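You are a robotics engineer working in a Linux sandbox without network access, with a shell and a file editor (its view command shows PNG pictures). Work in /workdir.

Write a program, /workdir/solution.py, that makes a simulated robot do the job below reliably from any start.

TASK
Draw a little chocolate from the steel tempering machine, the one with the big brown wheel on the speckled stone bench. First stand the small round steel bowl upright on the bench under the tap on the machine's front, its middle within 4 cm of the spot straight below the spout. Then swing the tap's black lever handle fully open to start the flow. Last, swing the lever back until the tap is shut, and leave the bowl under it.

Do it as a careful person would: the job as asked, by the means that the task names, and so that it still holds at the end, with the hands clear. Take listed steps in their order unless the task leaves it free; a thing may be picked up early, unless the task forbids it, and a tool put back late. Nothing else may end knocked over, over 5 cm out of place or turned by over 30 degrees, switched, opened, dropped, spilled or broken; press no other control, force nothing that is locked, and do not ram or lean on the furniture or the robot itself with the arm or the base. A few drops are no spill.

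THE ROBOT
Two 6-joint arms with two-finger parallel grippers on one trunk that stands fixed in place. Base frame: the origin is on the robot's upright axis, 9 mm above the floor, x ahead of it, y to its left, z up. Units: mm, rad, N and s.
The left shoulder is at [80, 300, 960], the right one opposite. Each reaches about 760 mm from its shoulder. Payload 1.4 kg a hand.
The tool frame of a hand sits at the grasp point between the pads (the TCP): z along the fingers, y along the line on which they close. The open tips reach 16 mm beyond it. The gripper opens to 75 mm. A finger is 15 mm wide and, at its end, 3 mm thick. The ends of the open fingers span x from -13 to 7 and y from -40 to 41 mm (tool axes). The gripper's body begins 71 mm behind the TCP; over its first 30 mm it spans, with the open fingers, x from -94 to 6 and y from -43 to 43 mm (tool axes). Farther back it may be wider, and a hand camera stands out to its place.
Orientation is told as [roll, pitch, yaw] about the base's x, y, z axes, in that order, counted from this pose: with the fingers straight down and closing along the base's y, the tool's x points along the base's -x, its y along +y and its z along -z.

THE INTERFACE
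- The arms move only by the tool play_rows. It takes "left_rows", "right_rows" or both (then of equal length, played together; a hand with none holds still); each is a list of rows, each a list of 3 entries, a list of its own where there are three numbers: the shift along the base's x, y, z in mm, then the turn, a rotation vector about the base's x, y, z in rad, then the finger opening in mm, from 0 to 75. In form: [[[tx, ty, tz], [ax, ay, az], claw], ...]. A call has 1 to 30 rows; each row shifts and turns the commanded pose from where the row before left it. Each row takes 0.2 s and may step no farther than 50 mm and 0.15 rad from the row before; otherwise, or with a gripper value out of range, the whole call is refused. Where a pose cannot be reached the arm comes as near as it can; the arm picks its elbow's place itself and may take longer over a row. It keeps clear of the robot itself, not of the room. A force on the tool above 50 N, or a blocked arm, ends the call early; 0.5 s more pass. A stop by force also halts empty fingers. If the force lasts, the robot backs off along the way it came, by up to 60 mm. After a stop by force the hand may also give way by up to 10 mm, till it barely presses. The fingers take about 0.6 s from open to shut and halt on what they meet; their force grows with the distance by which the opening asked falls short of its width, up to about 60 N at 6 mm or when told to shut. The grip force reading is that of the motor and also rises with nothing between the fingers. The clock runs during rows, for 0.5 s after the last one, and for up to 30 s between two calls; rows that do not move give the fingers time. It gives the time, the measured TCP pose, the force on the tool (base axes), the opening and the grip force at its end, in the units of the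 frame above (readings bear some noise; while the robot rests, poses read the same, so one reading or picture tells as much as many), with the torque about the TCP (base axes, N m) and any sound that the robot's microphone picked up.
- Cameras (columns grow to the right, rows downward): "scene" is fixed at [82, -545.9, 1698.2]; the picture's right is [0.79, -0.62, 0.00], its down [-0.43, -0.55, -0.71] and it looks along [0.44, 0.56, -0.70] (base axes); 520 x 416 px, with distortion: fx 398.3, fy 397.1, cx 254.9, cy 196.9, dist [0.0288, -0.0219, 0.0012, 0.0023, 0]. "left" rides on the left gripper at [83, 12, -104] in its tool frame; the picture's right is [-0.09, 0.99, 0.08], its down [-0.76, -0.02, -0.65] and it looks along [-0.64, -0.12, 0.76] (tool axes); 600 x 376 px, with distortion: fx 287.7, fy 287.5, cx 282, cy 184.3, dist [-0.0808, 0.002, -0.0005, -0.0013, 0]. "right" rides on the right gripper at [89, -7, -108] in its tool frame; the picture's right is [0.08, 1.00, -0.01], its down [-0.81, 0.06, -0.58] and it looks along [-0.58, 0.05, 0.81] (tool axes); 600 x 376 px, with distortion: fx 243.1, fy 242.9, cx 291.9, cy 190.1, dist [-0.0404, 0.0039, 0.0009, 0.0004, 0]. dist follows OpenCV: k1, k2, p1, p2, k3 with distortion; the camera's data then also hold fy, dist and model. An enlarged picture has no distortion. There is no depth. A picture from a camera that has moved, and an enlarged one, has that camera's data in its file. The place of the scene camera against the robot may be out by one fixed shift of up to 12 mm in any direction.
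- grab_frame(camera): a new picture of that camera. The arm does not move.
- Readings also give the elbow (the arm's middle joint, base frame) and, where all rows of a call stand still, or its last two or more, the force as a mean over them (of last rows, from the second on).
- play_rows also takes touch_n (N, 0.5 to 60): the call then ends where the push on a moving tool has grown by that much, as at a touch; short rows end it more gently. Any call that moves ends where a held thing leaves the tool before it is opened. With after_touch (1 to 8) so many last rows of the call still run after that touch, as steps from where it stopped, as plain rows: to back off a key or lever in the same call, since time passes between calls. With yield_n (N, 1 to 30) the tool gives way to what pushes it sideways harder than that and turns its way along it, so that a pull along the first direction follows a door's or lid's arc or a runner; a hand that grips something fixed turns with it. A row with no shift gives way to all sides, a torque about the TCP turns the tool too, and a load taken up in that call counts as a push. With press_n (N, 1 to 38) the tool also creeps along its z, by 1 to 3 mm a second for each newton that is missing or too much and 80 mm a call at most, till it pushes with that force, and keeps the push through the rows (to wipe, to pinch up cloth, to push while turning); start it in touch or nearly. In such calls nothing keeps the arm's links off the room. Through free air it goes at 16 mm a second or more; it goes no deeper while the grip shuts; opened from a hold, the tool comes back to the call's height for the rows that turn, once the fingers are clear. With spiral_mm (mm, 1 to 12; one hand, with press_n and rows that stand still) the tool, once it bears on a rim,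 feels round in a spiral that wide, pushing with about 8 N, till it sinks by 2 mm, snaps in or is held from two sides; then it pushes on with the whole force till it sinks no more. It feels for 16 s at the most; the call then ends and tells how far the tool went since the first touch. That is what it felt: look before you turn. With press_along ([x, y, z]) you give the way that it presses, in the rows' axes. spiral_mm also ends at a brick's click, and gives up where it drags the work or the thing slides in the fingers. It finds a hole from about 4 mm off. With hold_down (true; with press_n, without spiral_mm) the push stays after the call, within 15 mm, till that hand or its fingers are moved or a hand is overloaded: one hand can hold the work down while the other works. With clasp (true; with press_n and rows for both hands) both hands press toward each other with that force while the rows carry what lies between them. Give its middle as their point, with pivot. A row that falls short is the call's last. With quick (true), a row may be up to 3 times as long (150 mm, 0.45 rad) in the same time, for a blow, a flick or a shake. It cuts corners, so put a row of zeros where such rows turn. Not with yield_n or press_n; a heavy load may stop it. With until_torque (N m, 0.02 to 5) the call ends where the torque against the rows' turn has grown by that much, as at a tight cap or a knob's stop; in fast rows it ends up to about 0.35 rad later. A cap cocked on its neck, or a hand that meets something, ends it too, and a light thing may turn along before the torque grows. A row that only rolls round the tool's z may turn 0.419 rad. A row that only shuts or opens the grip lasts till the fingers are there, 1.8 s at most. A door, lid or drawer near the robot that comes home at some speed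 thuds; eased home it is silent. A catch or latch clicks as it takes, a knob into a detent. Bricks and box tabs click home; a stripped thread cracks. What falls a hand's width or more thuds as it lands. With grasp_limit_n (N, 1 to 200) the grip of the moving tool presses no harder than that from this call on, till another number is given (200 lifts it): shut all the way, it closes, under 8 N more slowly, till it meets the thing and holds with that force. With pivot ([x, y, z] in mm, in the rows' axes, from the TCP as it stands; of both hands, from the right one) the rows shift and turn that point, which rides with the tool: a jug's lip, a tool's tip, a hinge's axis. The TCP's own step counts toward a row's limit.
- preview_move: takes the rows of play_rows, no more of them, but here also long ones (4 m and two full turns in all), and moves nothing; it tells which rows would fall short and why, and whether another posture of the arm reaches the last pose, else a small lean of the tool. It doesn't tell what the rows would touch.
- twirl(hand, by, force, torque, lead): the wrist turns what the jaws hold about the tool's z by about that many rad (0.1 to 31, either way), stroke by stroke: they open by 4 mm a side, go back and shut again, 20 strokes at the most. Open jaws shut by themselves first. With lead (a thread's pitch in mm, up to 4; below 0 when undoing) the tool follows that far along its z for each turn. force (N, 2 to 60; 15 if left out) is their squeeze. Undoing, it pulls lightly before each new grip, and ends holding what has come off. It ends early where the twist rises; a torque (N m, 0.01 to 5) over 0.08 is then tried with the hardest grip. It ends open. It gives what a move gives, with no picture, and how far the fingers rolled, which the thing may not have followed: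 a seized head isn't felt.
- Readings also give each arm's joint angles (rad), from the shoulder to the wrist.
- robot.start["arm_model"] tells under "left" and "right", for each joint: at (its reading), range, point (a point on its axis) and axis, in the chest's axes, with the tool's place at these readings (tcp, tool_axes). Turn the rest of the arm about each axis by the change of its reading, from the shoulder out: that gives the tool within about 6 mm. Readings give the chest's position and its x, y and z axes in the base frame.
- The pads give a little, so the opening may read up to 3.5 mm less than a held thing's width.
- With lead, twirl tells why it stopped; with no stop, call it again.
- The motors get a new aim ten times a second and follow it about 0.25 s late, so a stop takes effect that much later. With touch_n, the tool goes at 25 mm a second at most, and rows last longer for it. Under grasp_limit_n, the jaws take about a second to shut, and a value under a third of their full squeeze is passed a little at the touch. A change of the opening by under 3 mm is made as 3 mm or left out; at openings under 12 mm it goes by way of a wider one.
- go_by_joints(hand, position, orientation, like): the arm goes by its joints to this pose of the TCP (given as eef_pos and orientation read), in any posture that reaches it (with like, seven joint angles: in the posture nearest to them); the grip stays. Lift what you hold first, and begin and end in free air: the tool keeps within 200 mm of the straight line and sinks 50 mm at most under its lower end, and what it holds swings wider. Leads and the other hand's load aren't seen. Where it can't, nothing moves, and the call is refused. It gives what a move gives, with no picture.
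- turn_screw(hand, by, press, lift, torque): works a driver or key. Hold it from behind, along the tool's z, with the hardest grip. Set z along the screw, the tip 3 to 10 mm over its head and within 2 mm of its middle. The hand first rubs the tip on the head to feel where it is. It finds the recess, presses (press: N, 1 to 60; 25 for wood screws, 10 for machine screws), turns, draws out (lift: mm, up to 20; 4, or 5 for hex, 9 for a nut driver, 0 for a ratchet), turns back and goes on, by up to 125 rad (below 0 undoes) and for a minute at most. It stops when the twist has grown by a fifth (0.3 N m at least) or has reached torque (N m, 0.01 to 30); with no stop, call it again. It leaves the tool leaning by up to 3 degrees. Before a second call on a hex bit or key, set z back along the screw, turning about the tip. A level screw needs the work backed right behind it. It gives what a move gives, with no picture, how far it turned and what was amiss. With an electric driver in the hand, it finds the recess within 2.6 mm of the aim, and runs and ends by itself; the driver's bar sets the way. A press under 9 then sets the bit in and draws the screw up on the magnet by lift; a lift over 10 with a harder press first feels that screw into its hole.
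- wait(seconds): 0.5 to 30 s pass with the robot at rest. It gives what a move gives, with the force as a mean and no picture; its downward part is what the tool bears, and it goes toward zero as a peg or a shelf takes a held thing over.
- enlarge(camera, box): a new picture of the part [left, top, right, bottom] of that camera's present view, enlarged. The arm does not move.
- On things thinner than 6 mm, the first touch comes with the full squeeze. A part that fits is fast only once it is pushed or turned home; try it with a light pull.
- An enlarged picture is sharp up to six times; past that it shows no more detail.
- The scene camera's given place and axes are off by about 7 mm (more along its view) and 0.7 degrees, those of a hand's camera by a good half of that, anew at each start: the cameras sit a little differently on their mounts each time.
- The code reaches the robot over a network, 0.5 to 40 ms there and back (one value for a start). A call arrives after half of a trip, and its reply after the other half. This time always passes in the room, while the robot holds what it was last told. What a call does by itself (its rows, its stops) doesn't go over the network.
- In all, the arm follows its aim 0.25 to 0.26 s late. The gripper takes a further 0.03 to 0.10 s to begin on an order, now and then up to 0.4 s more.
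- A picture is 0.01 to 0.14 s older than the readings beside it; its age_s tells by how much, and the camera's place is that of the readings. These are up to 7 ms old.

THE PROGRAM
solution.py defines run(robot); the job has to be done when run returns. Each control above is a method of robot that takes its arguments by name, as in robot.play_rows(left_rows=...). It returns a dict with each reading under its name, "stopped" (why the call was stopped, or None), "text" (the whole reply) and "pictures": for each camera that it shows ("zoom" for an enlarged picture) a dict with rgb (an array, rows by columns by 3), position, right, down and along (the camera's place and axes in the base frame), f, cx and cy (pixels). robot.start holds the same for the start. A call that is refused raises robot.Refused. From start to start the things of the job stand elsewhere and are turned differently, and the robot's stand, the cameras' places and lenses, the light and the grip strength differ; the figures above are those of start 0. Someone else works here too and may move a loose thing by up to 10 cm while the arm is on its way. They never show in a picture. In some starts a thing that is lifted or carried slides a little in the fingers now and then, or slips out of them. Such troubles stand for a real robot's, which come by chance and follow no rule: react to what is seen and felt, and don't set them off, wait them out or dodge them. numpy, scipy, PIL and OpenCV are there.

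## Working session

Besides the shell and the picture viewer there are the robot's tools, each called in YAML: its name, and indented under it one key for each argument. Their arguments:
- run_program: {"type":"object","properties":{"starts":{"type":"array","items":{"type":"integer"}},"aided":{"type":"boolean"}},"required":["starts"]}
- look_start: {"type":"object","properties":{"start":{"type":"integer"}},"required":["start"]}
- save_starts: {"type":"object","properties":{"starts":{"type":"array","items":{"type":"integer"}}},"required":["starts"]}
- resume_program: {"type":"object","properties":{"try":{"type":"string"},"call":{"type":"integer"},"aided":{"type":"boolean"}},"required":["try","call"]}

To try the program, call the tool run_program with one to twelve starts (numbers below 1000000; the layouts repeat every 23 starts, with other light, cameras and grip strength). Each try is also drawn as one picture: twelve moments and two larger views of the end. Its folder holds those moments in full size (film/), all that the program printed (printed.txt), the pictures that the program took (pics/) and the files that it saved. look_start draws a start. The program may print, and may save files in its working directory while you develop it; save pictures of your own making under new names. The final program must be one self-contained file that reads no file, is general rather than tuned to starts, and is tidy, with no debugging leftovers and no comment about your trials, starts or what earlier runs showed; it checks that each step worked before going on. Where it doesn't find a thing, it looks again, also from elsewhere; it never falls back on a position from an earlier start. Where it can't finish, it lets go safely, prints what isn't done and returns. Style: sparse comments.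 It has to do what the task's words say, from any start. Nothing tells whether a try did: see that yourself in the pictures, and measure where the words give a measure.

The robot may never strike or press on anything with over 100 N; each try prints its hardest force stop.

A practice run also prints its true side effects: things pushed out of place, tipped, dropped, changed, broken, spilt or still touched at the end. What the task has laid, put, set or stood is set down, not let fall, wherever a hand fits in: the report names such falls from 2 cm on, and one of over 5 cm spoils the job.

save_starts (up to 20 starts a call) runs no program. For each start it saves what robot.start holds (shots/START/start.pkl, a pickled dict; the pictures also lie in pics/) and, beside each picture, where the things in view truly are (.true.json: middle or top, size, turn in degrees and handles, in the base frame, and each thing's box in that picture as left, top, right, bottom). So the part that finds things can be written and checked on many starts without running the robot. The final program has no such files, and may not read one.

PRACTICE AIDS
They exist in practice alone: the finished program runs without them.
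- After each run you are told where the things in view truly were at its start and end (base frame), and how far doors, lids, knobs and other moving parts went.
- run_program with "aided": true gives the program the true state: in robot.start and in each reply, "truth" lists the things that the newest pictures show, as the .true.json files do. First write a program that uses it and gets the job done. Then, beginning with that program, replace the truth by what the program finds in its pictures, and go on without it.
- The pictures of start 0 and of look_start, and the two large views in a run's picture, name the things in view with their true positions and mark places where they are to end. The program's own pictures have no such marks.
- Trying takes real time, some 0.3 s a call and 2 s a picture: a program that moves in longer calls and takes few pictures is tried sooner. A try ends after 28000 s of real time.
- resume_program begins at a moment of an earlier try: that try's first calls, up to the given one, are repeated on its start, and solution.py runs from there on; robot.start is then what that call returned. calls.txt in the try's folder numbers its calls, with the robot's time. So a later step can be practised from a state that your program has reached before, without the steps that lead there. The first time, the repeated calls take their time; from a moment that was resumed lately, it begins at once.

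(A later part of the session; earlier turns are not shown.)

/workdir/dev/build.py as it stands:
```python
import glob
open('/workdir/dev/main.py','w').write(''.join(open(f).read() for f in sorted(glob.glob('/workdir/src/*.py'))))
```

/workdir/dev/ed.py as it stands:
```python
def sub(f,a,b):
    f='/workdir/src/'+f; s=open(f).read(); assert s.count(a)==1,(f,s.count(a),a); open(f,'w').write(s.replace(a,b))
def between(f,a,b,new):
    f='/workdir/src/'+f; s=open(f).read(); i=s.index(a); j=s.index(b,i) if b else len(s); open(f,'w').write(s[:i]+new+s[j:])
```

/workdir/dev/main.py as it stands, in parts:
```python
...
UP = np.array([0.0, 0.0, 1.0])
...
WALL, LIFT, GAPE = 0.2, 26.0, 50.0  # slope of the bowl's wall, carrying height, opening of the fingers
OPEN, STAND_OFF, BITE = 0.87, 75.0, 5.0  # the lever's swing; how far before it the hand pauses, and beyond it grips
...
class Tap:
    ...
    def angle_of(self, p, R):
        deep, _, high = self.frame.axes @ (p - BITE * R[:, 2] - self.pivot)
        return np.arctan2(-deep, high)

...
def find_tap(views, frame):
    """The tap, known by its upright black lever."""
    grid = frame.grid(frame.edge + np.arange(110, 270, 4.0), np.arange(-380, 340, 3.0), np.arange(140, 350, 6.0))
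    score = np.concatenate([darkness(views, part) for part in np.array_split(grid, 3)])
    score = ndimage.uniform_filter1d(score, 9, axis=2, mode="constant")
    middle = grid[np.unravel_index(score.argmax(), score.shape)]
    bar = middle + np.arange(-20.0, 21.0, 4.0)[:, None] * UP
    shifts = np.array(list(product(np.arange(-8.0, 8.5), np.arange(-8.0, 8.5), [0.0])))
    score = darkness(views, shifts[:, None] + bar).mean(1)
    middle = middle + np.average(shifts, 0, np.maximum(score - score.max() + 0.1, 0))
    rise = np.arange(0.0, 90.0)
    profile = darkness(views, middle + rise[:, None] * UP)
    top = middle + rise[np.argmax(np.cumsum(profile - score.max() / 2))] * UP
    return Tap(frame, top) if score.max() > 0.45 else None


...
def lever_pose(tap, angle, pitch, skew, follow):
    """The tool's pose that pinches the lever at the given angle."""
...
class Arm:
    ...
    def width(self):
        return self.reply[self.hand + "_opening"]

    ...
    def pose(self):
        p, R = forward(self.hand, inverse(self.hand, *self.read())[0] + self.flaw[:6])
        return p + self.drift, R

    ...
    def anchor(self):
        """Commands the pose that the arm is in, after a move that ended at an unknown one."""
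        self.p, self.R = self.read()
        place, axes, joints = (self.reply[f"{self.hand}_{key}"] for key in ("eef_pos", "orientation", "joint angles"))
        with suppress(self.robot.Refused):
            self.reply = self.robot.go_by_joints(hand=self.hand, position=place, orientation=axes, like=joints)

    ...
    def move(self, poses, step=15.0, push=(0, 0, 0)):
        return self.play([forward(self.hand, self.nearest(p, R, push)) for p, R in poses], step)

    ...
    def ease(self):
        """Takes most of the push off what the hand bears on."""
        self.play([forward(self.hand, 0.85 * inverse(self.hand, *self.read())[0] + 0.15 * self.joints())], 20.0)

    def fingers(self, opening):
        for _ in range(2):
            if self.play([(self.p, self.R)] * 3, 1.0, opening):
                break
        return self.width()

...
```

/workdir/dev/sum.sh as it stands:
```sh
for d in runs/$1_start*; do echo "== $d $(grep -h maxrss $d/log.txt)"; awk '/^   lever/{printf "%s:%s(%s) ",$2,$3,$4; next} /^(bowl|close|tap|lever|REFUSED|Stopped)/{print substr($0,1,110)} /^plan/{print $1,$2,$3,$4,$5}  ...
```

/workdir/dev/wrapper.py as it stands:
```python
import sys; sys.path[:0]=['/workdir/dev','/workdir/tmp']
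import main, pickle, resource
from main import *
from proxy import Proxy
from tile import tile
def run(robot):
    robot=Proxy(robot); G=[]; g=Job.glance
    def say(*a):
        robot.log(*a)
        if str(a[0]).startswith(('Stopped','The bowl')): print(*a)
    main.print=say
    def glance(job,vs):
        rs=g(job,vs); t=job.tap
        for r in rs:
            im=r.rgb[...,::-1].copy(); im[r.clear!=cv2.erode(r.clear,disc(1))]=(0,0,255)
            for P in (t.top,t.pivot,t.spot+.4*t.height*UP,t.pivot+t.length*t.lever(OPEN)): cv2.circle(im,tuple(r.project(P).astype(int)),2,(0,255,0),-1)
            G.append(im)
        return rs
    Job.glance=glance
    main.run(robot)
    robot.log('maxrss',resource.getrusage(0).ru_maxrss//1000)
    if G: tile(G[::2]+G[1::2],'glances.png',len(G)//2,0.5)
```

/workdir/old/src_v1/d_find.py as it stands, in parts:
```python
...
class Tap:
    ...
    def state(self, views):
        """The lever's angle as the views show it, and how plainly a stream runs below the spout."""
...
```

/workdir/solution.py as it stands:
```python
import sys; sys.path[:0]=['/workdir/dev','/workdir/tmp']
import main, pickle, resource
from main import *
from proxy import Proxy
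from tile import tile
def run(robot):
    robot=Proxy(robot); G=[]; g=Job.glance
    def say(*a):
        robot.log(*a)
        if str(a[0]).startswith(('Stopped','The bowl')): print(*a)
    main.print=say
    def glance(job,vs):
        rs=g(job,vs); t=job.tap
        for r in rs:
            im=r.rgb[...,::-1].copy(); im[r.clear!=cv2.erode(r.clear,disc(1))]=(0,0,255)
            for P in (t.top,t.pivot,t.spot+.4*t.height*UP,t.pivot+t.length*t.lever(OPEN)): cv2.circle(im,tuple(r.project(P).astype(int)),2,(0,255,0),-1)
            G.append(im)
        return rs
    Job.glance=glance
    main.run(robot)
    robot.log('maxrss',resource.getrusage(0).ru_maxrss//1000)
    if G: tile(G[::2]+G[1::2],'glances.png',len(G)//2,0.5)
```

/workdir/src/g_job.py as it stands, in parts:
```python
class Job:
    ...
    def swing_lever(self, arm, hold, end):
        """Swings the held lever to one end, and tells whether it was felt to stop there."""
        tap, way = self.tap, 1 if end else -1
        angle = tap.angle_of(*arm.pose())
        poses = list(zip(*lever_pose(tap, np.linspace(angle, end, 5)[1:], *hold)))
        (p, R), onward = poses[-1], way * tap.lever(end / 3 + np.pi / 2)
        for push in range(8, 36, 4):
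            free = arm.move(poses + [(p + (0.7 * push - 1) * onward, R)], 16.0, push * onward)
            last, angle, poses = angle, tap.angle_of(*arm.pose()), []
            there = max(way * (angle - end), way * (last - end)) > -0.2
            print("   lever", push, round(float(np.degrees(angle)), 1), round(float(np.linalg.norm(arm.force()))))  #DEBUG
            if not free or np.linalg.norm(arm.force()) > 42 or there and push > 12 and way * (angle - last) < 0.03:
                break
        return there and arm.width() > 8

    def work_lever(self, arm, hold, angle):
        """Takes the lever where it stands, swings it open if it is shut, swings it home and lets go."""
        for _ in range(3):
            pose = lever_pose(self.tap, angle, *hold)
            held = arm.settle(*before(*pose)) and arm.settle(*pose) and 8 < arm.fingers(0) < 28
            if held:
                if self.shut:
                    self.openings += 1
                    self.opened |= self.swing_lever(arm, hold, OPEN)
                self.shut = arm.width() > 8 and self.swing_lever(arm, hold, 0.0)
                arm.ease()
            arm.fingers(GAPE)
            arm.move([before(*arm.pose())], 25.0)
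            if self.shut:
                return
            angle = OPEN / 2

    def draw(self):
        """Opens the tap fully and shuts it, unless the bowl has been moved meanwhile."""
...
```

```bash
cd /workdir; PYTHONPATH=dev python - <<'E'
from ed import *
sub('d_find.py','if score.max() > 0.45 else None','if score.max() > 0.53 else None')
E
python dev/build.py; cat > dev/faults.py <<'E'
import os, main
from main import *
def once(owner,name,when,instead):
    real=getattr(owner,name); state=[True]
    def f(*a,**k):
        if state[0] and when(*a,**k):
            state[0]=False; main.print('lever FAULT',name); return instead(real,*a,**k)
        return real(*a,**k)
    setattr(owner,name,f)
def inject():
    s=int(os.getcwd().split('start')[-1]); always=lambda *a,**k:True
    if s==3: once(main,'find_tap',always,lambda *a:None)
    if s==5:
        once(main,'find_bowl',always,lambda *a:None); once(main,'find_bowl',always,lambda *a:None)
    if s==9:
        def short(real,job,arm,hold,end):
            arm.move(list(zip(*lever_pose(job.tap,np.array([.5,.1]),*hold)))); return True
        once(Job,'swing_lever',lambda j,a,h,e:not e,short)
    if s==11: once(Job,'swing_lever',lambda j,a,h,e:not e,lambda *a:False)
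    if s==2:
        def half(real,arm,poses,step): real(arm,poses[:len(poses)//2],step); arm.anchor(); return False
        once(Arm,'move',lambda a,p,*r:len(p)>8,half)
    if s==16:
        def drop(real,arm,poses,step):
            k=len(poses)//2; real(arm,poses[:k],step); arm.fingers(25); real(arm,[(poses[k][0]+18*UP,poses[k][1])]); arm.fingers(0); return False
        once(Arm,'move',lambda a,p,*r:len(p)>8,drop)
E
sed 's/^    main.run(robot)/    import faults; faults.inject(); main.run(robot)/' dev/wrapper.py > solution.py
```

```text
(no output)
```

run_program:
  starts: [3,5,9,11,2,16]
  aided: true

```text
start 3: the program ran to its end; ended at 310 s after 404 calls; force stops 0; side effects: none; picture: runs/019_start3/film.png
truly, at the start (base frame, mm): ganache bowl middle [184.0, 625.0, 967.0], turned 150.0 degrees; spot under the chocolate tap top [376.0, 581.0, 936.0], turned -40.0 degrees; chocolate tempering machine tap middle [382.0, 588.0, 1178.0], turned to 0.0 degrees (shut 0.0, open 50.0); filled chocolate mould middle [602.0, 339.0, 946.0], turned 150.0 degrees; chocolate bench second drawer middle [614.0, 379.0, 806.0], slid to 0.0 (shut 0.0, open 341.0); couverture block middle [642.0, 533.0, 950.0], turned 173.0 degrees; vibrating table speed dial middle [805.0, 234.0, 985.0], turned to 0.0 degrees (shut 0.0, open 120.0)
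truly, at the end (base frame, mm): ganache bowl middle [367.0, 573.0, 967.0], turned 148.0 degrees; spot under the chocolate tap top [376.0, 581.0, 936.0], turned -40.0 degrees; chocolate tempering machine tap middle [382.0, 588.0, 1178.0], turned to -0.0 degrees (shut 0.0, open 50.0)
truly, parts that move: chocolate tempering machine tap turns from 0 (shut) to 50 (open) degrees: 0 at the start, 0 to 50 on the way, -0 at the end; chocolate bench second drawer slides from 0 (shut) to 341 (open) mm: 0 at the start, 0 to 0 on the way, 0 at the end; vibrating table speed dial turns from 0 (shut) to 120 (open) degrees: 0 at the start, 0 to 0 on the way, 0 at the end; chocolate tempering machine wheel switch turns from 0 (shut) to 90 (open) degrees: 0 at the start, 0 to 0 on the way, 0 at the end; chocolate tempering machine heat dial turns from 0 (shut) to 120 (open) degrees: 60 at the start, 60 to 60 on the way, 60 at the end; chocolate bench first drawer slides from 0 (shut) to 341 (open) mm: 0 at the start, 0 to 0 on the way, 0 at the end; chocolate tempering machine wheel turns from 0 (shut) to 360 (open) degrees: -0 at the start, -0 to -0 on the way, -0 at the end
The bowl stands under the tap with chocolate in it, and the tap is shut.

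start 5: the program ran to its end; ended at 303 s after 404 calls; force stops 0; side effects: none; picture: runs/019_start5/film.png
truly, at the start (base frame, mm): ganache bowl middle [541.0, -286.0, 980.0], turned 53.0 degrees; spot under the chocolate tap top [537.0, -426.0, 948.0], turned -130.0 degrees; chocolate tempering machine tap middle [545.0, -432.0, 1196.0], turned to 0.0 degrees (shut 0.0, open 50.0); chocolate bench first drawer middle [648.0, -288.0, 816.0], slid to 0.0 (shut 0.0, open 362.0); hot bench fourth drawer middle [480.0, 674.0, 816.0], slid to 0.0 (shut 0.0, open 362.0); chocolate tempering machine wheel switch middle [692.0, -334.0, 1043.0], turned to 0.0 degrees (shut 0.0, open 90.0); ice cream churn door middle [482.0, 647.0, 1146.0], turned to 0.0 degrees (shut 0.0, open 110.0); chocolate bench second drawer middle [323.0, -679.0, 816.0], slid to 0.0 (shut 0.0, open 362.0)
truly, at the end (base frame, mm): ganache bowl middle [526.0, -421.0, 980.0], turned 51.0 degrees; spot under the chocolate tap top [537.0, -426.0, 948.0], turned -130.0 degrees; chocolate tempering machine tap middle [545.0, -432.0, 1196.0], turned to -0.0 degrees (shut 0.0, open 50.0); ice cream churn door middle [482.0, 647.0, 1146.0], turned to 0.0 degrees (shut 0.0, open 110.0)
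truly, parts that move: chocolate tempering machine tap turns from 0 (shut) to 50 (open) degrees: 0 at the start, 0 to 50 on the way, -0 at the end; chocolate bench first drawer slides from 0 (shut) to 362 (open) mm: 0 at the start, 0 to 0 on the way, 0 at the end; hot bench fourth drawer slides from 0 (shut) to 362 (open) mm: 0 at the start, 0 to 0 on the way, 0 at the end; chocolate tempering machine wheel switch turns from 0 (shut) to 90 (open) degrees: 0 at the start, 0 to 0 on the way, 0 at the end; ice cream churn door turns from 0 (shut) to 110 (open) degrees: 0 at the start, 0 to 0 on the way, 0 at the end; chocolate bench second drawer slides from 0 (shut) to 362 (open) mm: 0 at the start, 0 to 0 on the way, 0 at the end; chocolate tempering machine heat dial turns from 0 (shut) to 120 (open) degrees: 60 at the start, 60 to 60 on the way, 60 at the end; ice cream churn start button slides from 0 (shut) to 4 (open) mm: -0 at the start, -0 to -0 on the way, -0 at the end
The bowl stands under the tap with chocolate in it, and the tap is shut.

start 9: the program ran to its end; ended at 200 s after 231 calls; force stops 0; side effects: none; picture: runs/019_start9/film.png
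truly, at the start (base frame, mm): ganache bowl middle [579.0, 95.0, 885.0], turned 98.0 degrees; spot under the chocolate tap top [661.0, -22.0, 857.0], turned -85.0 degrees; chocolate tempering machine tap middle [671.0, -21.0, 1079.0], turned to 0.0 degrees (shut 0.0, open 50.0); topping jar middle [597.0, 318.0, 933.0], turned 20.0 degrees; filled chocolate mould middle [644.0, -395.0, 866.0], turned 100.0 degrees; chocolate tempering machine heat dial middle [695.0, 220.0, 942.0], turned to 60.0 degrees (shut 0.0, open 120.0); chocolate bench first drawer middle [644.0, 141.0, 738.0], slid to 0.0 (shut 0.0, open 335.0); chocolate bench second drawer middle [688.0, -328.0, 738.0], slid to 0.0 (shut 0.0, open 335.0); chocolate tempering machine wheel switch middle [703.0, 140.0, 942.0], turned to 0.0 degrees (shut 0.0, open 90.0); vibrating table speed dial middle [721.0, -561.0, 902.0], turned to 0.0 degrees (shut 0.0, open 120.0); couverture block middle [828.0, -230.0, 870.0], turned 134.0 degrees
truly, at the end (base frame, mm): ganache bowl middle [652.0, -21.0, 885.0], turned 98.0 degrees; chocolate tempering machine tap middle [671.0, -21.0, 1079.0], turned to -0.0 degrees (shut 0.0, open 50.0)
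truly, parts that move: chocolate tempering machine tap turns from 0 (shut) to 50 (open) degrees: 0 at the start, 0 to 50 on the way, -0 at the end; chocolate tempering machine heat dial turns from 0 (shut) to 120 (open) degrees: 60 at the start, 60 to 60 on the way, 60 at the end; chocolate bench first drawer slides from 0 (shut) to 335 (open) mm: 0 at the start, 0 to 0 on the way, 0 at the end; chocolate bench second drawer slides from 0 (shut) to 335 (open) mm: 0 at the start, 0 to 0 on the way, 0 at the end; chocolate tempering machine wheel switch turns from 0 (shut) to 90 (open) degrees: 0 at the start, 0 to 0 on the way, 0 at the end; vibrating table speed dial turns from 0 (shut) to 120 (open) degrees: 0 at the start, 0 to 0 on the way, 0 at the end; ice cream churn stop button slides from 0 (shut) to 4 (open) mm: -0 at the start, -0 to -0 on the way, -0 at the end; ice cream churn start button slides from 0 (shut) to 4 (open) mm: -0 at the start, -0 to -0 on the way, -0 at the end
The bowl stands under the tap with chocolate in it, and the tap is shut.

start 11: the program ran to its end; ended at 221 s after 245 calls; force stops 0; side effects: none; picture: runs/019_start11/film.png
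truly, at the start (base frame, mm): ganache bowl middle [579.0, 186.0, 930.0], turned 91.0 degrees; spot under the chocolate tap top [674.0, 36.0, 900.0], turned -86.0 degrees; chocolate tempering machine tap middle [685.0, 37.0, 1133.0], turned to 0.0 degrees (shut 0.0, open 50.0); extract bottle middle [508.0, 352.0, 957.0], turned 166.0 degrees; filled chocolate mould middle [657.0, -389.0, 910.0], turned 85.0 degrees; chocolate bench second drawer middle [693.0, -308.0, 776.0], slid to 0.0 (shut 0.0, open 376.0); tea caddy middle [735.0, -171.0, 975.0], turned 165.0 degrees; chocolate bench first drawer middle [660.0, 220.0, 776.0], slid to 0.0 (shut 0.0, open 376.0); chocolate tempering machine heat dial middle [721.0, 307.0, 990.0], turned to 60.0 degrees (shut 0.0, open 120.0); chocolate tempering machine wheel switch middle [727.0, 216.0, 990.0], turned to 0.0 degrees (shut 0.0, open 90.0)
truly, at the end (base frame, mm): ganache bowl middle [673.0, 38.0, 930.0], turned 89.0 degrees; chocolate tempering machine tap middle [685.0, 37.0, 1133.0], turned to 0.0 degrees (shut 0.0, open 50.0); extract bottle middle [508.0, 352.0, 957.0], turned 166.0 degrees
truly, parts that move: chocolate tempering machine tap turns from 0 (shut) to 50 (open) degrees: 0 at the start, 0 to 50 on the way, 0 at the end; chocolate bench second drawer slides from 0 (shut) to 376 (open) mm: 0 at the start, 0 to 0 on the way, 0 at the end; chocolate bench first drawer slides from 0 (shut) to 376 (open) mm: 0 at the start, 0 to 0 on the way, 0 at the end; chocolate tempering machine heat dial turns from 0 (shut) to 120 (open) degrees: 60 at the start, 60 to 60 on the way, 60 at the end; chocolate tempering machine wheel switch turns from 0 (shut) to 90 (open) degrees: 0 at the start,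 0 to 0 on the way, 0 at the end; chocolate tempering machine wheel turns from 0 (shut) to 360 (open) degrees: -0 at the start, -0 to -0 on the way, -0 at the end
The bowl stands under the tap with chocolate in it, and the tap is shut.

start 2: the program ran to its end; ended at 291 s after 327 calls; force stops 0; side effects: none; picture: runs/019_start2/film.png
truly, at the start (base frame, mm): 
truly, at the end (base frame, mm): ganache bowl middle [681.0, -10.0, 834.0], turned 105.0 degrees; spot under the chocolate tap top [681.0, -28.0, 806.0], turned -96.0 degrees; chocolate tempering machine tap middle [690.0, -29.0, 1018.0], turned to -0.0 degrees (shut 0.0, open 50.0)
truly, parts that move: chocolate tempering machine tap turns from 0 (shut) to 50 (open) degrees: 0 at the start, 0 to 0 on the way, -0 at the end; ice cream churn start button slides from 0 (shut) to 4 (open) mm: -0 at the start, -0 to -0 on the way, -0 at the end; chocolate tempering machine heat dial turns from 0 (shut) to 120 (open) degrees: 60 at the start, 60 to 60 on the way, 60 at the end; chocolate tempering machine wheel switch turns from 0 (shut) to 90 (open) degrees: 0 at the start, 0 to 0 on the way, 0 at the end; chocolate bench first drawer slides from 0 (shut) to 326 (open) mm: 0 at the start, 0 to 0 on the way, 0 at the end
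The bowl stands under the tap with chocolate in it, and the tap is shut.

start 16: the program ran to its end; ended at 261 s after 322 calls; force stops 0; side effects: none; picture: runs/019_start16/film.png
truly, at the start (base frame, mm): ganache bowl middle [666.0, -165.0, 999.0], turned 63.0 degrees; spot under the chocolate tap top [542.0, -360.0, 967.0], turned -129.0 degrees; chocolate tempering machine tap middle [550.0, -366.0, 1219.0], turned to 0.0 degrees (shut 0.0, open 50.0); drink bottle middle [294.0, -458.0, 1067.0], turned 89.0 degrees; chocolate tempering machine wheel switch middle [698.0, -266.0, 1064.0], turned to 0.0 degrees (shut 0.0, open 90.0); filled chocolate mould middle [348.0, -606.0, 977.0], turned 28.0 degrees; chocolate bench first drawer middle [653.0, -220.0, 831.0], slid to 0.0 (shut 0.0, open 365.0); chocolate tempering machine heat dial middle [754.0, -198.0, 1064.0], turned to 60.0 degrees (shut 0.0, open 120.0); chocolate bench second drawer middle [328.0, -617.0, 831.0], slid to 0.0 (shut 0.0, open 365.0)
truly, at the end (base frame, mm): ganache bowl middle [530.0, -354.0, 999.0], turned 62.0 degrees; spot under the chocolate tap top [542.0, -360.0, 967.0], turned -129.0 degrees; chocolate tempering machine tap middle [550.0, -366.0, 1219.0], turned to -0.0 degrees (shut 0.0, open 50.0); drink bottle middle [294.0, -458.0, 1067.0], turned 89.0 degrees; filled chocolate mould middle [348.0, -606.0, 977.0], turned 28.0 degrees
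truly, parts that move: chocolate tempering machine tap turns from 0 (shut) to 50 (open) degrees: 0 at the start, 0 to 0 on the way, -0 at the end; chocolate tempering machine wheel switch turns from 0 (shut) to 90 (open) degrees: 0 at the start, 0 to 0 on the way, 0 at the end; chocolate bench first drawer slides from 0 (shut) to 365 (open) mm: 0 at the start, 0 to 0 on the way, 0 at the end; chocolate tempering machine heat dial turns from 0 (shut) to 120 (open) degrees: 60 at the start, 60 to 60 on the way, 60 at the end; chocolate bench second drawer slides from 0 (shut) to 365 (open) mm: 0 at the start, 0 to 0 on the way, 0 at the end
The bowl stands under the tap with chocolate in it, and the tap is shut.
```

```bash
cd /workdir; bash dev/sum.sh 019
```

```text
== runs/019_start11 maxrss 386
bowl [-87.5 156.3   0. ] 64.01 60.93
plan left [1430.88, 0.9, -1.0]
close 2 [-0.2 -2.4  0. ] [0.53, 0.62]
bowl [-2.9  1.8  0. ] 64.11 61.13
lever left [0.0, -0.15, 0.4]
close 2 [ 1.  -2.1  0. ] [0.55, 0.59]
8:50.4(14) 12:55.3(21) 16:55.9(27) lever FAULT swing_lever
8:6.8(28) 12:1.0(25) 16:-5.4(21) 20:-13.8(22) 24:-19.0(14) 28:-23.9(13) 32:-26.9(26) tap True True [[0.01, 0.41], [0.15, 0.91]]
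8:-3.7(24) 12:-4.3(13) 16:-5.5(32) tap True True [[0.01, 0.41], [0.01, 0.9]]
close 2 [-0.4 -0.7  0. ] [0.61, 0.61]
== runs/019_start16 maxrss 380
bowl [-28.5 228.3   0. ] 61.55 66.05
plan right [1478.8, 0.9, 1.0]
close 2 [1.  1.1 0. ] [0.67, 0.65]
lever FAULT move
bowl [-58.6 129.    0. ] 62.09 65.60
plan right [1296.25, 0.9, 1.0]
close 2 [-0.3  0.9  0. ] [0.63, 0.58]
bowl [-12.3  -3.8   0. ] 61.73 65.50
lever right [0.0, 0.0, 0.4]
close 2 [-0.3  0.2  0. ] [0.56, 0.68]
8:51.7(11) 12:58.1(9) 16:58.3(22) 8:-2.6(14) 12:-3.3(20) 16:-4.4(25) tap True True [[-0.0, 0.4], [-0.0, 0.78]]
close 2 [-0.5  0.3  0. ] [0.6, 0.67]
== runs/019_start2 maxrss 394
bowl [-75.2 238.9   0. ] 54.60 55.75
plan left [1685.09, 0.9, -1.0]
close 2 [-0.3 -0.3  0. ] [0.61, 0.62]
lever FAULT move

  100 t83.7 left move<half<f 15 [580.3  87.3 875.3] lag [-3.7  2.  -1. ] F [-6.6  2.8 -0.3] 4.6 53.1 
  101 ANCHOR [580.3, 87.3, 875.3] [579.8, 87.7, 875.3] None
bowl [-71.1 238.5   0. ] 54.50 55.52
plan left [1922.88, 0.9, 1.0]
close 2 [-0.9 -0.2  0. ] [0.66, 0.63]
bowl [-2.3 18.6  0. ] 55.36 54.33
lever left [0.0, 0.0, 0.4]
close 2 [0.6 0.6 0. ] [0.5, 0.54]
8:55.3(10) 12:57.7(25) 16:58.3(32) 8:-1.3(29) 12:-2.1(31) 16:-3.4(32) tap True True [[0.08, 0.43], [0.08, 1.5]]
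close 2 [-0.4 -0.1  0. ] [0.59, 0.51]
== runs/019_start3 maxrss 409
lever FAULT find_tap
bowl [-88.2 177.1   0. ] 58.24 63.78
plan left [1433.44, 0.9, -1.0]
close 2 [5.8 1.4 0. ] [0.06, 0.08]
bowl [-53.   85.8   0. ] 58.37 63.98
plan left [1303.38, 0.9, -1.0]
close 2 [-0.8  0.4  0. ] [0.6, 0.62]
bowl [-10.3   1.8   0. ] 58.37 63.09
lever left [0.0, 0.0, 0.4]
close 2 [-0.1  1.6  0. ] [0.61, 0.59]
8:52.6(17) 12:53.0(27) 16:53.3(34) 8:-2.4(10) 12:-3.3(19) 16:-3.8(26) tap True True [[-0.02, 0.4], [-0.02, 1.01]]
close 2 [-0.5  1.2  0. ] [0.63, 0.58]
== runs/019_start5 maxrss 412
lever FAULT find_bowl
lever FAULT find_bowl
bowl [-85.3 111.    0. ] 61.53 64.80
plan right [1288.55, 0.9, 1.0]
close 2 [-0.9  0.6  0. ] [0.52, 0.61]
bowl [-11.4  -3.2   0. ] 61.30 65.38
lever right [0.0, 0.0, 0.4]
close 2 [-0.2  2.1  0. ] [0.44, 0.69]
8:49.3(10) 12:55.3(15) 16:56.3(25) 8:-0.8(11) 12:-3.1(19) 16:-3.7(27) tap True True [[-0.01, 0.38], [-0.0, 0.93]]
close 2 [-0.7  0.1  0. ] [0.59, 0.66]
== runs/019_start9 maxrss 353
bowl [-70.5 124.2   0. ] 56.30 57.59
plan left [1424.13, 0.9, -1.0]
close 2 [-0.4 -1.5  0. ] [0.65, 0.64]
bowl [-8.9  2.3  0. ] 56.43 57.83
lever right [0.0, 0.0, 0.4]
close 2 [-0.1 -0.2  0. ] [0.58, 0.65]
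8:53.6(6) 12:56.2(15) 16:56.4(26) lever FAULT swing_lever
tap True True [[-0.03, 0.37], [0.25, 0.77]]
8:-0.6(25) 12:-1.3(32) 16:-1.9(36) tap True True [[-0.03, 0.37], [-0.03, 0.79]]
close 2 [ 0.1 -0.6  0. ] [0.6, 0.68]
```

```bash
cd /workdir; PYTHONPATH=dev python - <<'E'
from ed import *
J='g_job.py'
sub(J,'''                break
        return there and arm.width() > 8
''','''                return there and arm.width() > 8
        return False
''')
sub(J,'''                arm.ease()
            arm.fingers(GAPE)
''','''                arm.ease()
            angle = np.clip(self.tap.angle_of(*arm.pose()), 0, OPEN) if held else OPEN / 2
            arm.fingers(GAPE)
''')
sub(J,'''                return
            angle = OPEN / 2
''','''                return
''')
E
python dev/build.py; cp dev/wrapper.py solution.py
```

```text
(no output)
```

run_program:
  starts: [230,231,234,238,247,248,251,236]

```text
start 230: the program ran to its end; ended at 259 s after 322 calls; force stops 0; side effects: none; picture: runs/020_start230/film.png
truly, at the start (base frame, mm): ganache bowl middle [603.0, 186.0, 955.0], turned 77.0 degrees; spot under the chocolate tap top [679.0, -103.0, 924.0], turned -93.0 degrees; chocolate tempering machine tap middle [689.0, -104.0, 1166.0], turned to 0.0 degrees (shut 0.0, open 50.0); extract bottle middle [536.0, -261.0, 978.0], turned 116.0 degrees; filled chocolate mould middle [611.0, -367.0, 934.0], turned 68.0 degrees; tumbler middle [749.0, 299.0, 971.0], turned -176.0 degrees; chocolate bench first drawer middle [686.0, 76.0, 794.0], slid to 0.0 (shut 0.0, open 365.0); chocolate bench second drawer middle [658.0, -437.0, 794.0], slid to 0.0 (shut 0.0, open 365.0); chocolate tempering machine heat dial middle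 [754.0, 152.0, 1017.0], turned to 60.0 degrees (shut 0.0, open 120.0); chocolate tempering machine wheel switch middle [750.0, 64.0, 1017.0], turned to 0.0 degrees (shut 0.0, open 90.0)
truly, at the end (base frame, mm): ganache bowl middle [670.0, -102.0, 955.0], turned 76.0 degrees; spot under the chocolate tap top [679.0, -103.0, 924.0], turned -93.0 degrees; chocolate tempering machine tap middle [689.0, -104.0, 1166.0], turned to 0.0 degrees (shut 0.0, open 50.0); extract bottle middle [536.0, -261.0, 978.0], turned 116.0 degrees
truly, parts that move: chocolate tempering machine tap turns from 0 (shut) to 50 (open) degrees: 0 at the start, 0 to 0 on the way, 0 at the end; chocolate bench first drawer slides from 0 (shut) to 365 (open) mm: 0 at the start, 0 to 0 on the way, 0 at the end; chocolate bench second drawer slides from 0 (shut) to 365 (open) mm: 0 at the start, 0 to 0 on the way, 0 at the end; chocolate tempering machine heat dial turns from 0 (shut) to 120 (open) degrees: 60 at the start, 60 to 60 on the way, 60 at the end; chocolate tempering machine wheel switch turns from 0 (shut) to 90 (open) degrees: 0 at the start, 0 to 0 on the way, 0 at the end
The bowl stands under the tap with chocolate in it, and the tap is shut.

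start 231: the program ran to its end; ended at 181 s after 222 calls; force stops 0; side effects: none; picture: runs/020_start231/film.png
truly, at the start (base frame, mm): ganache bowl middle [582.0, 159.0, 1013.0], turned 88.0 degrees; spot under the chocolate tap top [667.0, 86.0, 980.0], turned -83.0 degrees; chocolate tempering machine tap middle [677.0, 87.0, 1237.0], turned to 0.0 degrees (shut 0.0, open 50.0); filled chocolate mould middle [658.0, -362.0, 991.0], turned 73.0 degrees; jam jar middle [558.0, -99.0, 1029.0], turned 68.0 degrees; chocolate bench second drawer middle [704.0, -243.0, 843.0], slid to 0.0 (shut 0.0, open 362.0); chocolate bench first drawer middle [643.0, 262.0, 843.0], slid to 0.0 (shut 0.0, open 362.0); jam jar middle [747.0, -116.0, 1029.0], turned 127.0 degrees; vibrating table speed dial middle [746.0, -494.0, 1033.0], turned to 0.0 degrees (shut 0.0, open 120.0); chocolate tempering machine heat dial middle [697.0, 348.0, 1079.0], turned to 60.0 degrees (shut 0.0, open 120.0); chocolate tempering machine wheel switch middle [707.0, 262.0, 1079.0], turned to -0.0 degrees (shut 0.0, open 90.0)
truly, at the end (base frame, mm): ganache bowl middle [647.0, 106.0, 1013.0], turned 94.0 degrees; spot under the chocolate tap top [667.0, 86.0, 980.0], turned -83.0 degrees; chocolate tempering machine tap middle [677.0, 87.0, 1237.0], turned to -0.0 degrees (shut 0.0, open 50.0); jam jar middle [558.0, -99.0, 1029.0], turned 68.0 degrees
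truly, parts that move: chocolate tempering machine tap turns from 0 (shut) to 50 (open) degrees: 0 at the start, 0 to 50 on the way, -0 at the end; chocolate bench second drawer slides from 0 (shut) to 362 (open) mm: 0 at the start, 0 to 0 on the way, 0 at the end; chocolate bench first drawer slides from 0 (shut) to 362 (open) mm: 0 at the start, 0 to 0 on the way, 0 at the end; vibrating table speed dial turns from 0 (shut) to 120 (open) degrees: 0 at the start, 0 to 0 on the way, 0 at the end; chocolate tempering machine heat dial turns from 0 (shut) to 120 (open) degrees: 60 at the start, 60 to 60 on the way, 60 at the end; chocolate tempering machine wheel switch turns from 0 (shut) to 90 (open) degrees: -0 at the start, -0 to -0 on the way, -0 at the end; chocolate tempering machine wheel turns from 0 (shut) to 360 (open) degrees: -0 at the start, -0 to -0 on the way, -0 at the end
The bowl stands under the tap with chocolate in it, and the tap is shut.

start 234: the program ran to its end; ended at 272 s after 323 calls; force stops 0; side effects: none; picture: runs/020_start234/film.png
truly, at the start (base frame, mm): ganache bowl middle [559.0, 253.0, 1040.0], turned 67.0 degrees; spot under the chocolate tap top [627.0, -51.0, 1006.0], turned -93.0 degrees; chocolate tempering machine tap middle [637.0, -52.0, 1268.0], turned to 0.0 degrees (shut 0.0, open 50.0); filled chocolate mould middle [555.0, -333.0, 1017.0], turned 73.0 degrees; chocolate bench second drawer middle [604.0, -396.0, 866.0], slid to 0.0 (shut 0.0, open 377.0); chocolate bench first drawer middle [635.0, 133.0, 866.0], slid to 0.0 (shut 0.0, open 377.0); extract bottle middle [607.0, 99.0, 1066.0], turned -63.0 degrees
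truly, at the end (base frame, mm): ganache bowl middle [618.0, -47.0, 1040.0], turned 70.0 degrees; spot under the chocolate tap top [627.0, -51.0, 1006.0], turned -93.0 degrees; chocolate tempering machine tap middle [637.0, -52.0, 1268.0], turned to -0.0 degrees (shut 0.0, open 50.0); filled chocolate mould middle [555.0, -333.0, 1017.0], turned 73.0 degrees; extract bottle middle [607.0, 99.0, 1066.0], turned -63.0 degrees
truly, parts that move: chocolate tempering machine tap turns from 0 (shut) to 50 (open) degrees: 0 at the start, 0 to 50 on the way, -0 at the end; chocolate bench second drawer slides from 0 (shut) to 377 (open) mm: 0 at the start, 0 to 0 on the way, 0 at the end; chocolate bench first drawer slides from 0 (shut) to 377 (open) mm: 0 at the start, 0 to 0 on the way, 0 at the end; chocolate tempering machine heat dial turns from 0 (shut) to 120 (open) degrees: 60 at the start, 60 to 60 on the way, 60 at the end; chocolate tempering machine wheel switch turns from 0 (shut) to 90 (open) degrees: -0 at the start, -0 to -0 on the way, -0 at the end; chocolate tempering machine wheel turns from 0 (shut) to 360 (open) degrees: -0 at the start, -0 to -0 on the way, -0 at the end
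The bowl stands under the tap with chocolate in it, and the tap is shut.

start 238: the program ran to its end; ended at 264 s after 323 calls; force stops 0; side effects: none; picture: runs/020_start238/film.png
truly, at the start (base frame, mm): ganache bowl middle [620.0, 228.0, 898.0], turned 103.0 degrees; spot under the chocolate tap top [694.0, -88.0, 869.0], turned -89.0 degrees; chocolate tempering machine tap middle [704.0, -88.0, 1093.0], turned to 0.0 degrees (shut 0.0, open 50.0); filled chocolate mould middle [656.0, -258.0, 878.0], turned 35.0 degrees; extract bottle middle [568.0, 71.0, 924.0], turned 35.0 degrees; chocolate bench second drawer middle [697.0, -387.0, 749.0], slid to 0.0 (shut 0.0, open 326.0); chocolate tempering machine heat dial middle [746.0, 144.0, 955.0], turned to 60.0 degrees (shut 0.0, open 120.0); chocolate bench first drawer middle [690.0, 71.0, 749.0], slid to 0.0 (shut 0.0, open 326.0); chocolate tempering machine wheel switch middle [747.0, 65.0, 955.0], turned to 0.0 degrees (shut 0.0, open 90.0); extract bottle middle [467.0, 717.0, 972.0], turned 9.0 degrees
truly, at the end (base frame, mm): ganache bowl middle [686.0, -88.0, 898.0], turned 102.0 degrees; spot under the chocolate tap top [694.0, -88.0, 869.0], turned -89.0 degrees; chocolate tempering machine tap middle [704.0, -88.0, 1093.0], turned to -0.0 degrees (shut 0.0, open 50.0); ice cream churn start button middle [143.0, 593.0, 1245.0], slid to -0.0 (shut 0.0, open 4.0); ice cream churn door middle [29.0, 614.0, 1048.0], turned to 0.0 degrees (shut 0.0, open 110.0)
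truly, parts that move: chocolate tempering machine tap turns from 0 (shut) to 50 (open) degrees: 0 at the start, 0 to 50 on the way, -0 at the end; chocolate bench second drawer slides from 0 (shut) to 326 (open) mm: 0 at the start, 0 to 0 on the way, 0 at the end; chocolate tempering machine heat dial turns from 0 (shut) to 120 (open) degrees: 60 at the start, 60 to 60 on the way, 60 at the end; chocolate bench first drawer slides from 0 (shut) to 326 (open) mm: 0 at the start, 0 to 0 on the way, 0 at the end; chocolate tempering machine wheel switch turns from 0 (shut) to 90 (open) degrees: 0 at the start, 0 to 0 on the way, 0 at the end; ice cream churn stop button slides from 0 (shut) to 4 (open) mm: -0 at the start, -0 to -0 on the way, -0 at the end; ice cream churn start button slides from 0 (shut) to 4 (open) mm: -0 at the start, -0 to -0 on the way, -0 at the end; ice cream churn door turns from 0 (shut) to 110 (open) degrees: 0 at the start, 0 to 0 on the way, 0 at the end
The bowl stands under the tap with chocolate in it, and the tap is shut.

start 247: the program ran to its end; ended at 342 s after 420 calls; force stops 0; side effects: none; picture: runs/020_start247/film.png
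truly, at the start (base frame, mm): ganache bowl middle [188.0, 603.0, 938.0], turned 139.0 degrees; spot under the chocolate tap top [482.0, 439.0, 908.0], turned -41.0 degrees; chocolate tempering machine tap middle [488.0, 446.0, 1144.0], turned to 0.0 degrees (shut 0.0, open 50.0); chocolate tempering machine heat dial middle [336.0, 640.0, 999.0], turned to 60.0 degrees (shut 0.0, open 120.0); drink bottle middle [285.0, 472.0, 1002.0], turned 93.0 degrees; fruit puree tub middle [291.0, 802.0, 963.0], turned 41.0 degrees; chocolate tempering machine wheel switch middle [399.0, 586.0, 999.0], turned to 0.0 degrees (shut 0.0, open 90.0); chocolate bench first drawer middle [354.0, 546.0, 782.0], slid to 0.0 (shut 0.0, open 340.0); extract bottle middle [-215.0, 902.0, 1011.0], turned -14.0 degrees; extract bottle middle [-154.0, 1008.0, 1011.0], turned 81.0 degrees; extract bottle middle [-300.0, 863.0, 1011.0], turned 59.0 degrees
truly, at the end (base frame, mm): ganache bowl middle [482.0, 417.0, 938.0], turned 125.0 degrees; spot under the chocolate tap top [482.0, 439.0, 908.0], turned -41.0 degrees; chocolate tempering machine tap middle [488.0, 446.0, 1144.0], turned to -0.0 degrees (shut 0.0, open 50.0); drink bottle middle [285.0, 472.0, 1002.0], turned 93.0 degrees; chocolate tempering machine wheel switch middle [399.0, 586.0, 999.0], turned to 0.0 degrees (shut 0.0, open 90.0); chocolate tempering machine heat dial middle [336.0, 640.0, 999.0], turned to 60.0 degrees (shut 0.0, open 120.0)
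truly, parts that move: chocolate tempering machine tap turns from 0 (shut) to 50 (open) degrees: 0 at the start, 0 to 50 on the way, -0 at the end; chocolate tempering machine heat dial turns from 0 (shut) to 120 (open) degrees: 60 at the start, 60 to 60 on the way, 60 at the end; chocolate tempering machine wheel switch turns from 0 (shut) to 90 (open) degrees: 0 at the start, 0 to 0 on the way, 0 at the end; chocolate bench first drawer slides from 0 (shut) to 340 (open) mm: 0 at the start, 0 to 0 on the way, 0 at the end; chocolate bench second drawer slides from 0 (shut) to 340 (open) mm: 0 at the start, 0 to 0 on the way, 0 at the end; chocolate tempering machine wheel turns from 0 (shut) to 360 (open) degrees: -0 at the start, -0 to -0 on the way, -0 at the end
The bowl stands under the tap with chocolate in it, and the tap is shut.

start 248: the program ran to its end; ended at 190 s after 221 calls; force stops 0; side effects: none; picture: runs/020_start248/film.png
truly, at the start (base frame, mm): ganache bowl middle [443.0, 402.0, 905.0], turned 151.0 degrees; spot under the chocolate tap top [554.0, 403.0, 876.0], turned -47.0 degrees; chocolate tempering machine tap middle [562.0, 410.0, 1102.0], turned to 0.0 degrees (shut 0.0, open 50.0); milk carton middle [352.0, 609.0, 997.0], turned -1.0 degrees; lid middle [352.0, 609.0, 1116.0], turned -1.0 degrees; chocolate tempering machine heat dial middle [422.0, 635.0, 963.0], turned to 60.0 degrees (shut 0.0, open 120.0); chocolate tempering machine wheel switch middle [483.0, 571.0, 963.0], turned to -0.0 degrees (shut 0.0, open 90.0); chocolate bench first drawer middle [430.0, 532.0, 755.0], slid to 0.0 (shut 0.0, open 366.0)
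truly, at the end (base frame, mm): ganache bowl middle [544.0, 403.0, 905.0], turned 153.0 degrees; spot under the chocolate tap top [554.0, 403.0, 876.0], turned -47.0 degrees; chocolate tempering machine tap middle [562.0, 410.0, 1102.0], turned to -0.0 degrees (shut 0.0, open 50.0); lid middle [352.0, 609.0, 1116.0], turned -1.0 degrees; milk carton middle [352.0, 609.0, 997.0], turned -1.0 degrees
truly, parts that move: chocolate tempering machine tap turns from 0 (shut) to 50 (open) degrees: 0 at the start, 0 to 50 on the way, -0 at the end; chocolate tempering machine heat dial turns from 0 (shut) to 120 (open) degrees: 60 at the start, 60 to 60 on the way, 60 at the end; chocolate tempering machine wheel switch turns from 0 (shut) to 90 (open) degrees: -0 at the start, -0 to -0 on the way, -0 at the end; chocolate bench first drawer slides from 0 (shut) to 366 (open) mm: 0 at the start, 0 to 0 on the way, 0 at the end; chocolate bench second drawer slides from 0 (shut) to 366 (open) mm: 0 at the start, 0 to 0 on the way, 0 at the end; chocolate tempering machine wheel turns from 0 (shut) to 360 (open) degrees: -0 at the start, -0 to -0 on the way, -0 at the end
The bowl stands under the tap with chocolate in it, and the tap is shut.

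start 251: the program ran to its end; ended at 186 s after 219 calls; force stops 0; side effects: none; picture: runs/020_start251/film.png
truly, at the start (base frame, mm): ganache bowl middle [613.0, -56.0, 952.0], turned 96.0 degrees; spot under the chocolate tap top [685.0, -168.0, 921.0], turned -92.0 degrees; chocolate tempering machine tap middle [695.0, -169.0, 1161.0], turned to 0.0 degrees (shut 0.0, open 50.0); ingredient box middle [591.0, -399.0, 1009.0], turned 65.0 degrees; tea caddy middle [628.0, 207.0, 998.0], turned 177.0 degrees; chocolate bench second drawer middle [673.0, -499.0, 793.0], slid to 0.0 (shut 0.0, open 361.0); filled chocolate mould middle [615.0, -606.0, 931.0], turned 103.0 degrees; extract bottle middle [702.0, 95.0, 978.0], turned 57.0 degrees; chocolate bench first drawer middle [688.0, 8.0, 793.0], slid to 0.0 (shut 0.0, open 361.0); chocolate tempering machine heat dial middle [753.0, 86.0, 1013.0], turned to 60.0 degrees (shut 0.0, open 120.0); couverture block middle [814.0, -419.0, 935.0], turned 128.0 degrees
truly, at the end (base frame, mm): ganache bowl middle [674.0, -167.0, 952.0], turned 95.0 degrees; spot under the chocolate tap top [685.0, -168.0, 921.0], turned -92.0 degrees; chocolate tempering machine tap middle [695.0, -169.0, 1161.0], turned to 0.0 degrees (shut 0.0, open 50.0); ingredient box middle [591.0, -399.0, 1009.0], turned 65.0 degrees
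truly, parts that move: chocolate tempering machine tap turns from 0 (shut) to 50 (open) degrees: 0 at the start, 0 to 50 on the way, 0 at the end; chocolate bench second drawer slides from 0 (shut) to 361 (open) mm: 0 at the start, 0 to 0 on the way, 0 at the end; chocolate bench first drawer slides from 0 (shut) to 361 (open) mm: 0 at the start, 0 to 0 on the way, 0 at the end; chocolate tempering machine heat dial turns from 0 (shut) to 120 (open) degrees: 60 at the start, 60 to 60 on the way, 60 at the end; chocolate tempering machine wheel switch turns from 0 (shut) to 90 (open) degrees: 0 at the start, 0 to 0 on the way, 0 at the end; chocolate tempering machine wheel turns from 0 (shut) to 360 (open) degrees: -0 at the start, -0 to -0 on the way, -0 at the end
The bowl stands under the tap with chocolate in it, and the tap is shut.

start 236: the program ran to its end; ended at 176 s after 220 calls; force stops 0; side effects: none; picture: runs/020_start236/film.png
truly, at the start (base frame, mm): 
truly, at the end (base frame, mm): ganache bowl middle [591.0, -360.0, 1012.0], turned 23.0 degrees; spot under the chocolate tap top [600.0, -368.0, 979.0], turned -140.0 degrees; chocolate tempering machine tap middle [607.0, -377.0, 1232.0], turned to 0.0 degrees (shut 0.0, open 50.0); filled chocolate mould middle [252.0, -574.0, 990.0], turned 79.0 degrees
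truly, parts that move: chocolate tempering machine tap turns from 0 (shut) to 50 (open) degrees: 0 at the start, 0 to 0 on the way, 0 at the end; chocolate tempering machine wheel switch turns from 0 (shut) to 90 (open) degrees: -0 at the start, -0 to -0 on the way, -0 at the end; chocolate tempering machine heat dial turns from 0 (shut) to 120 (open) degrees: 60 at the start, 60 to 60 on the way, 60 at the end; chocolate bench first drawer slides from 0 (shut) to 368 (open) mm: 0 at the start, 0 to 0 on the way, 0 at the end
The bowl stands under the tap with chocolate in it, and the tap is shut.
```

```bash
cd /workdir; bash dev/sum.sh 020
```

```text
== runs/020_start230 maxrss 389
bowl [-92.4 288.1   0. ] 61.72 64.80
plan left [2431.87, 0.75, -1.0]
close 2 [ 0.  -1.2  0. ] [0.33, 0.6]
bowl [-87.2 127.7   0. ] 62.24 64.05
plan right [1406.51, 0.9, 1.0]
close 2 [-0.8 -0.1  0. ] [0.55, 0.61]
bowl [-9.3  0.2  0. ] 62.59 64.07
lever right [0.0, 0.15, 0.4]
close 2 [-0.1 -0.8  0. ] [0.56, 0.65]
8:50.4(21) 12:50.9(35) 16:51.2(42) 8:-4.8(18) 12:-5.6(23) 16:-6.5(28) tap True True [[0.01, 0.37], [0.01, 0.84]]
close 2 [ 0.6 -0.8  0. ] [0.57, 0.67]
== runs/020_start231 maxrss 400
bowl [-75.2  82.2   0. ] 61.15 66.75
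plan left [1593.23, 0.9, -1.0]
close 2 [-0.6  0.1  0. ] [0.57, 0.66]
bowl [-15.9  22.    0. ] 61.47 66.55
lever left [-0.15, -0.3, 0.2]
close 2 [-0.7 -0.   0. ] [0.51, 0.42]
8:51.6(19) 12:57.0(20) 16:61.4(18) 20:61.7(33) 8:-2.9(19) 12:-7.0(22) 16:-7.9(26) tap True True [[0.0, 0.42], [0.0, 0.7]]
close 2 [-0.7  0.5  0. ] [0.56, 0.38]
== runs/020_start234 maxrss 468
bowl [-85.1 300.7   0. ] 64.05 68.95
plan left [2472.2, 0.75, -1.0]
close 2 [-0.5 -0.2  0. ] [0.5, 0.66]
bowl [-131.8  104.1    0. ] 63.88 68.00
plan right [1341.44, 0.9, 1.0]
close 2 [1.3 1.3 0. ] [0.39, 0.57]
bowl [-8.5  3.8  0. ] 64.74 68.64
lever right [-0.15, 0.3, 0.2]
close 2 [ 1.2 -0.7  0. ] [0.58, 0.66]
8:49.8(16) 12:55.6(11) 16:58.4(16) 20:58.5(29) 8:0.1(18) 12:-4.1(14) 16:-5.3(20) tap True True [[-0.01, 0.27], [-0.0, 0.89]]
close 2 [0.2 1.  0. ] [0.58, 0.67]
== runs/020_start236 maxrss 362
bowl [-89.8 145.4   0. ] 62.53 66.73
plan right [1364.54, 0.9, 1.0]
close 2 [0.  0.7 0. ] [0.6, 0.6]
bowl [-12.2  -1.6   0. ] 62.84 66.31
lever right [0.0, 0.0, 0.4]
close 2 [-0.1 -0.5  0. ] [0.48, 0.62]
8:55.6(6) 12:57.1(12) 16:57.7(21) 8:-4.1(16) 12:-5.5(17) 16:-7.0(24) tap True True [[-0.0, 0.29], [-0.0, 0.9]]
close 2 [-0.4 -0.3  0. ] [0.53, 0.62]
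== runs/020_start238 maxrss 384
bowl [-69.9 315.3   0. ] 54.25 58.12
plan left [4357.03, 0.75, -1.0]
close 2 [-0.5 -0.8  0. ] [0.53, 0.63]
bowl [-105.9   46.3    0. ] 54.24 57.77
plan right [1456.69, 0.9, 1.0]
close 2 [0.7 0.7 0. ] [0.53, 0.57]
bowl [-8.8  0.4  0. ] 54.76 58.25
lever right [0.0, 0.0, 0.4]
close 2 [-0.3  0.4  0. ] [0.48, 0.63]
8:51.2(11) 12:55.6(16) 16:58.5(23) 20:59.0(32) 8:-1.6(21) 12:-2.5(28) 16:-3.1(35) tap True True [[0.03, 0.33], [0.03, 0.79]]
close 2 [-0.1  0.4  0. ] [0.55, 0.64]
== runs/020_start247 maxrss 401
bowl [-68.5 327.6   0. ] 56.65 62.50
plan left [4329.43, 0.55, -1.0]
close 2 [-0.7  0.3  0. ] [0.5, 0.6]
bowl [-27.  243.9   0. ] 56.98 61.51
plan left [4609.01, 0.3, 1.0]
close 2 [ 0.2 -0.3  0. ] [0.36, 0.68]
bowl [-80.8 -19.8   0. ] 57.57 60.83
plan left [1278.02, -0.3, -1.0]
close 2 [-0.4  0.4  0. ] [0.52, 0.71]
bowl [-16.6 -13.6   0. ] 57.79 60.74
lever left [0.0, 0.0, 0.2]
close 2 [0.1 0.3 0. ] [0.49, 0.54]
8:49.1(10) 12:56.6(14) 16:59.0(19) 20:59.5(26) 8:-2.6(12) 12:-3.3(15) 16:-4.3(25) tap True True [[0.01, 0.32], [0.01, 0.8]]
close 2 [-0.4  0.1  0. ] [0.57, 0.55]
== runs/020_start248 maxrss 369
bowl [-82.9  75.4   0. ] 61.78 59.04
plan left [1331.73, 0.9, -1.0]
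close 2 [-0.2 -0.8  0. ] [0.62, 0.62]
bowl [-7.8  6.1  0. ] 62.02 59.26
lever left [0.0, 0.0, 0.2]
close 2 [0.3 0.6 0. ] [0.57, 0.47]
8:46.0(12) 12:55.0(13) 16:59.5(19) 20:59.6(26) 8:0.8(10) 12:-3.7(22) 16:-4.7(26) tap True True [[-0.0, 0.35], [-0.0, 0.62]]
close 2 [ 0.4 -1.2  0. ] [0.59, 0.5]
== runs/020_start251 maxrss 384
bowl [-76.  110.7   0. ] 61.01 62.20
plan right [1317.58, 0.9, 1.0]
close 2 [-0.3  1.1  0. ] [0.35, 0.6]
bowl [-11.3   0.5   0. ] 61.46 62.75
lever right [0.0, 0.0, 0.4]
close 2 [-0.9  0.5  0. ] [0.51, 0.65]
8:49.3(16) 12:54.3(16) 16:54.7(24) 8:-1.8(21) 12:-2.4(26) 16:-2.8(36) tap True True [[0.01, 0.41], [0.01, 0.91]]
close 2 [-0.3  0.6  0. ] [0.61, 0.65]
```

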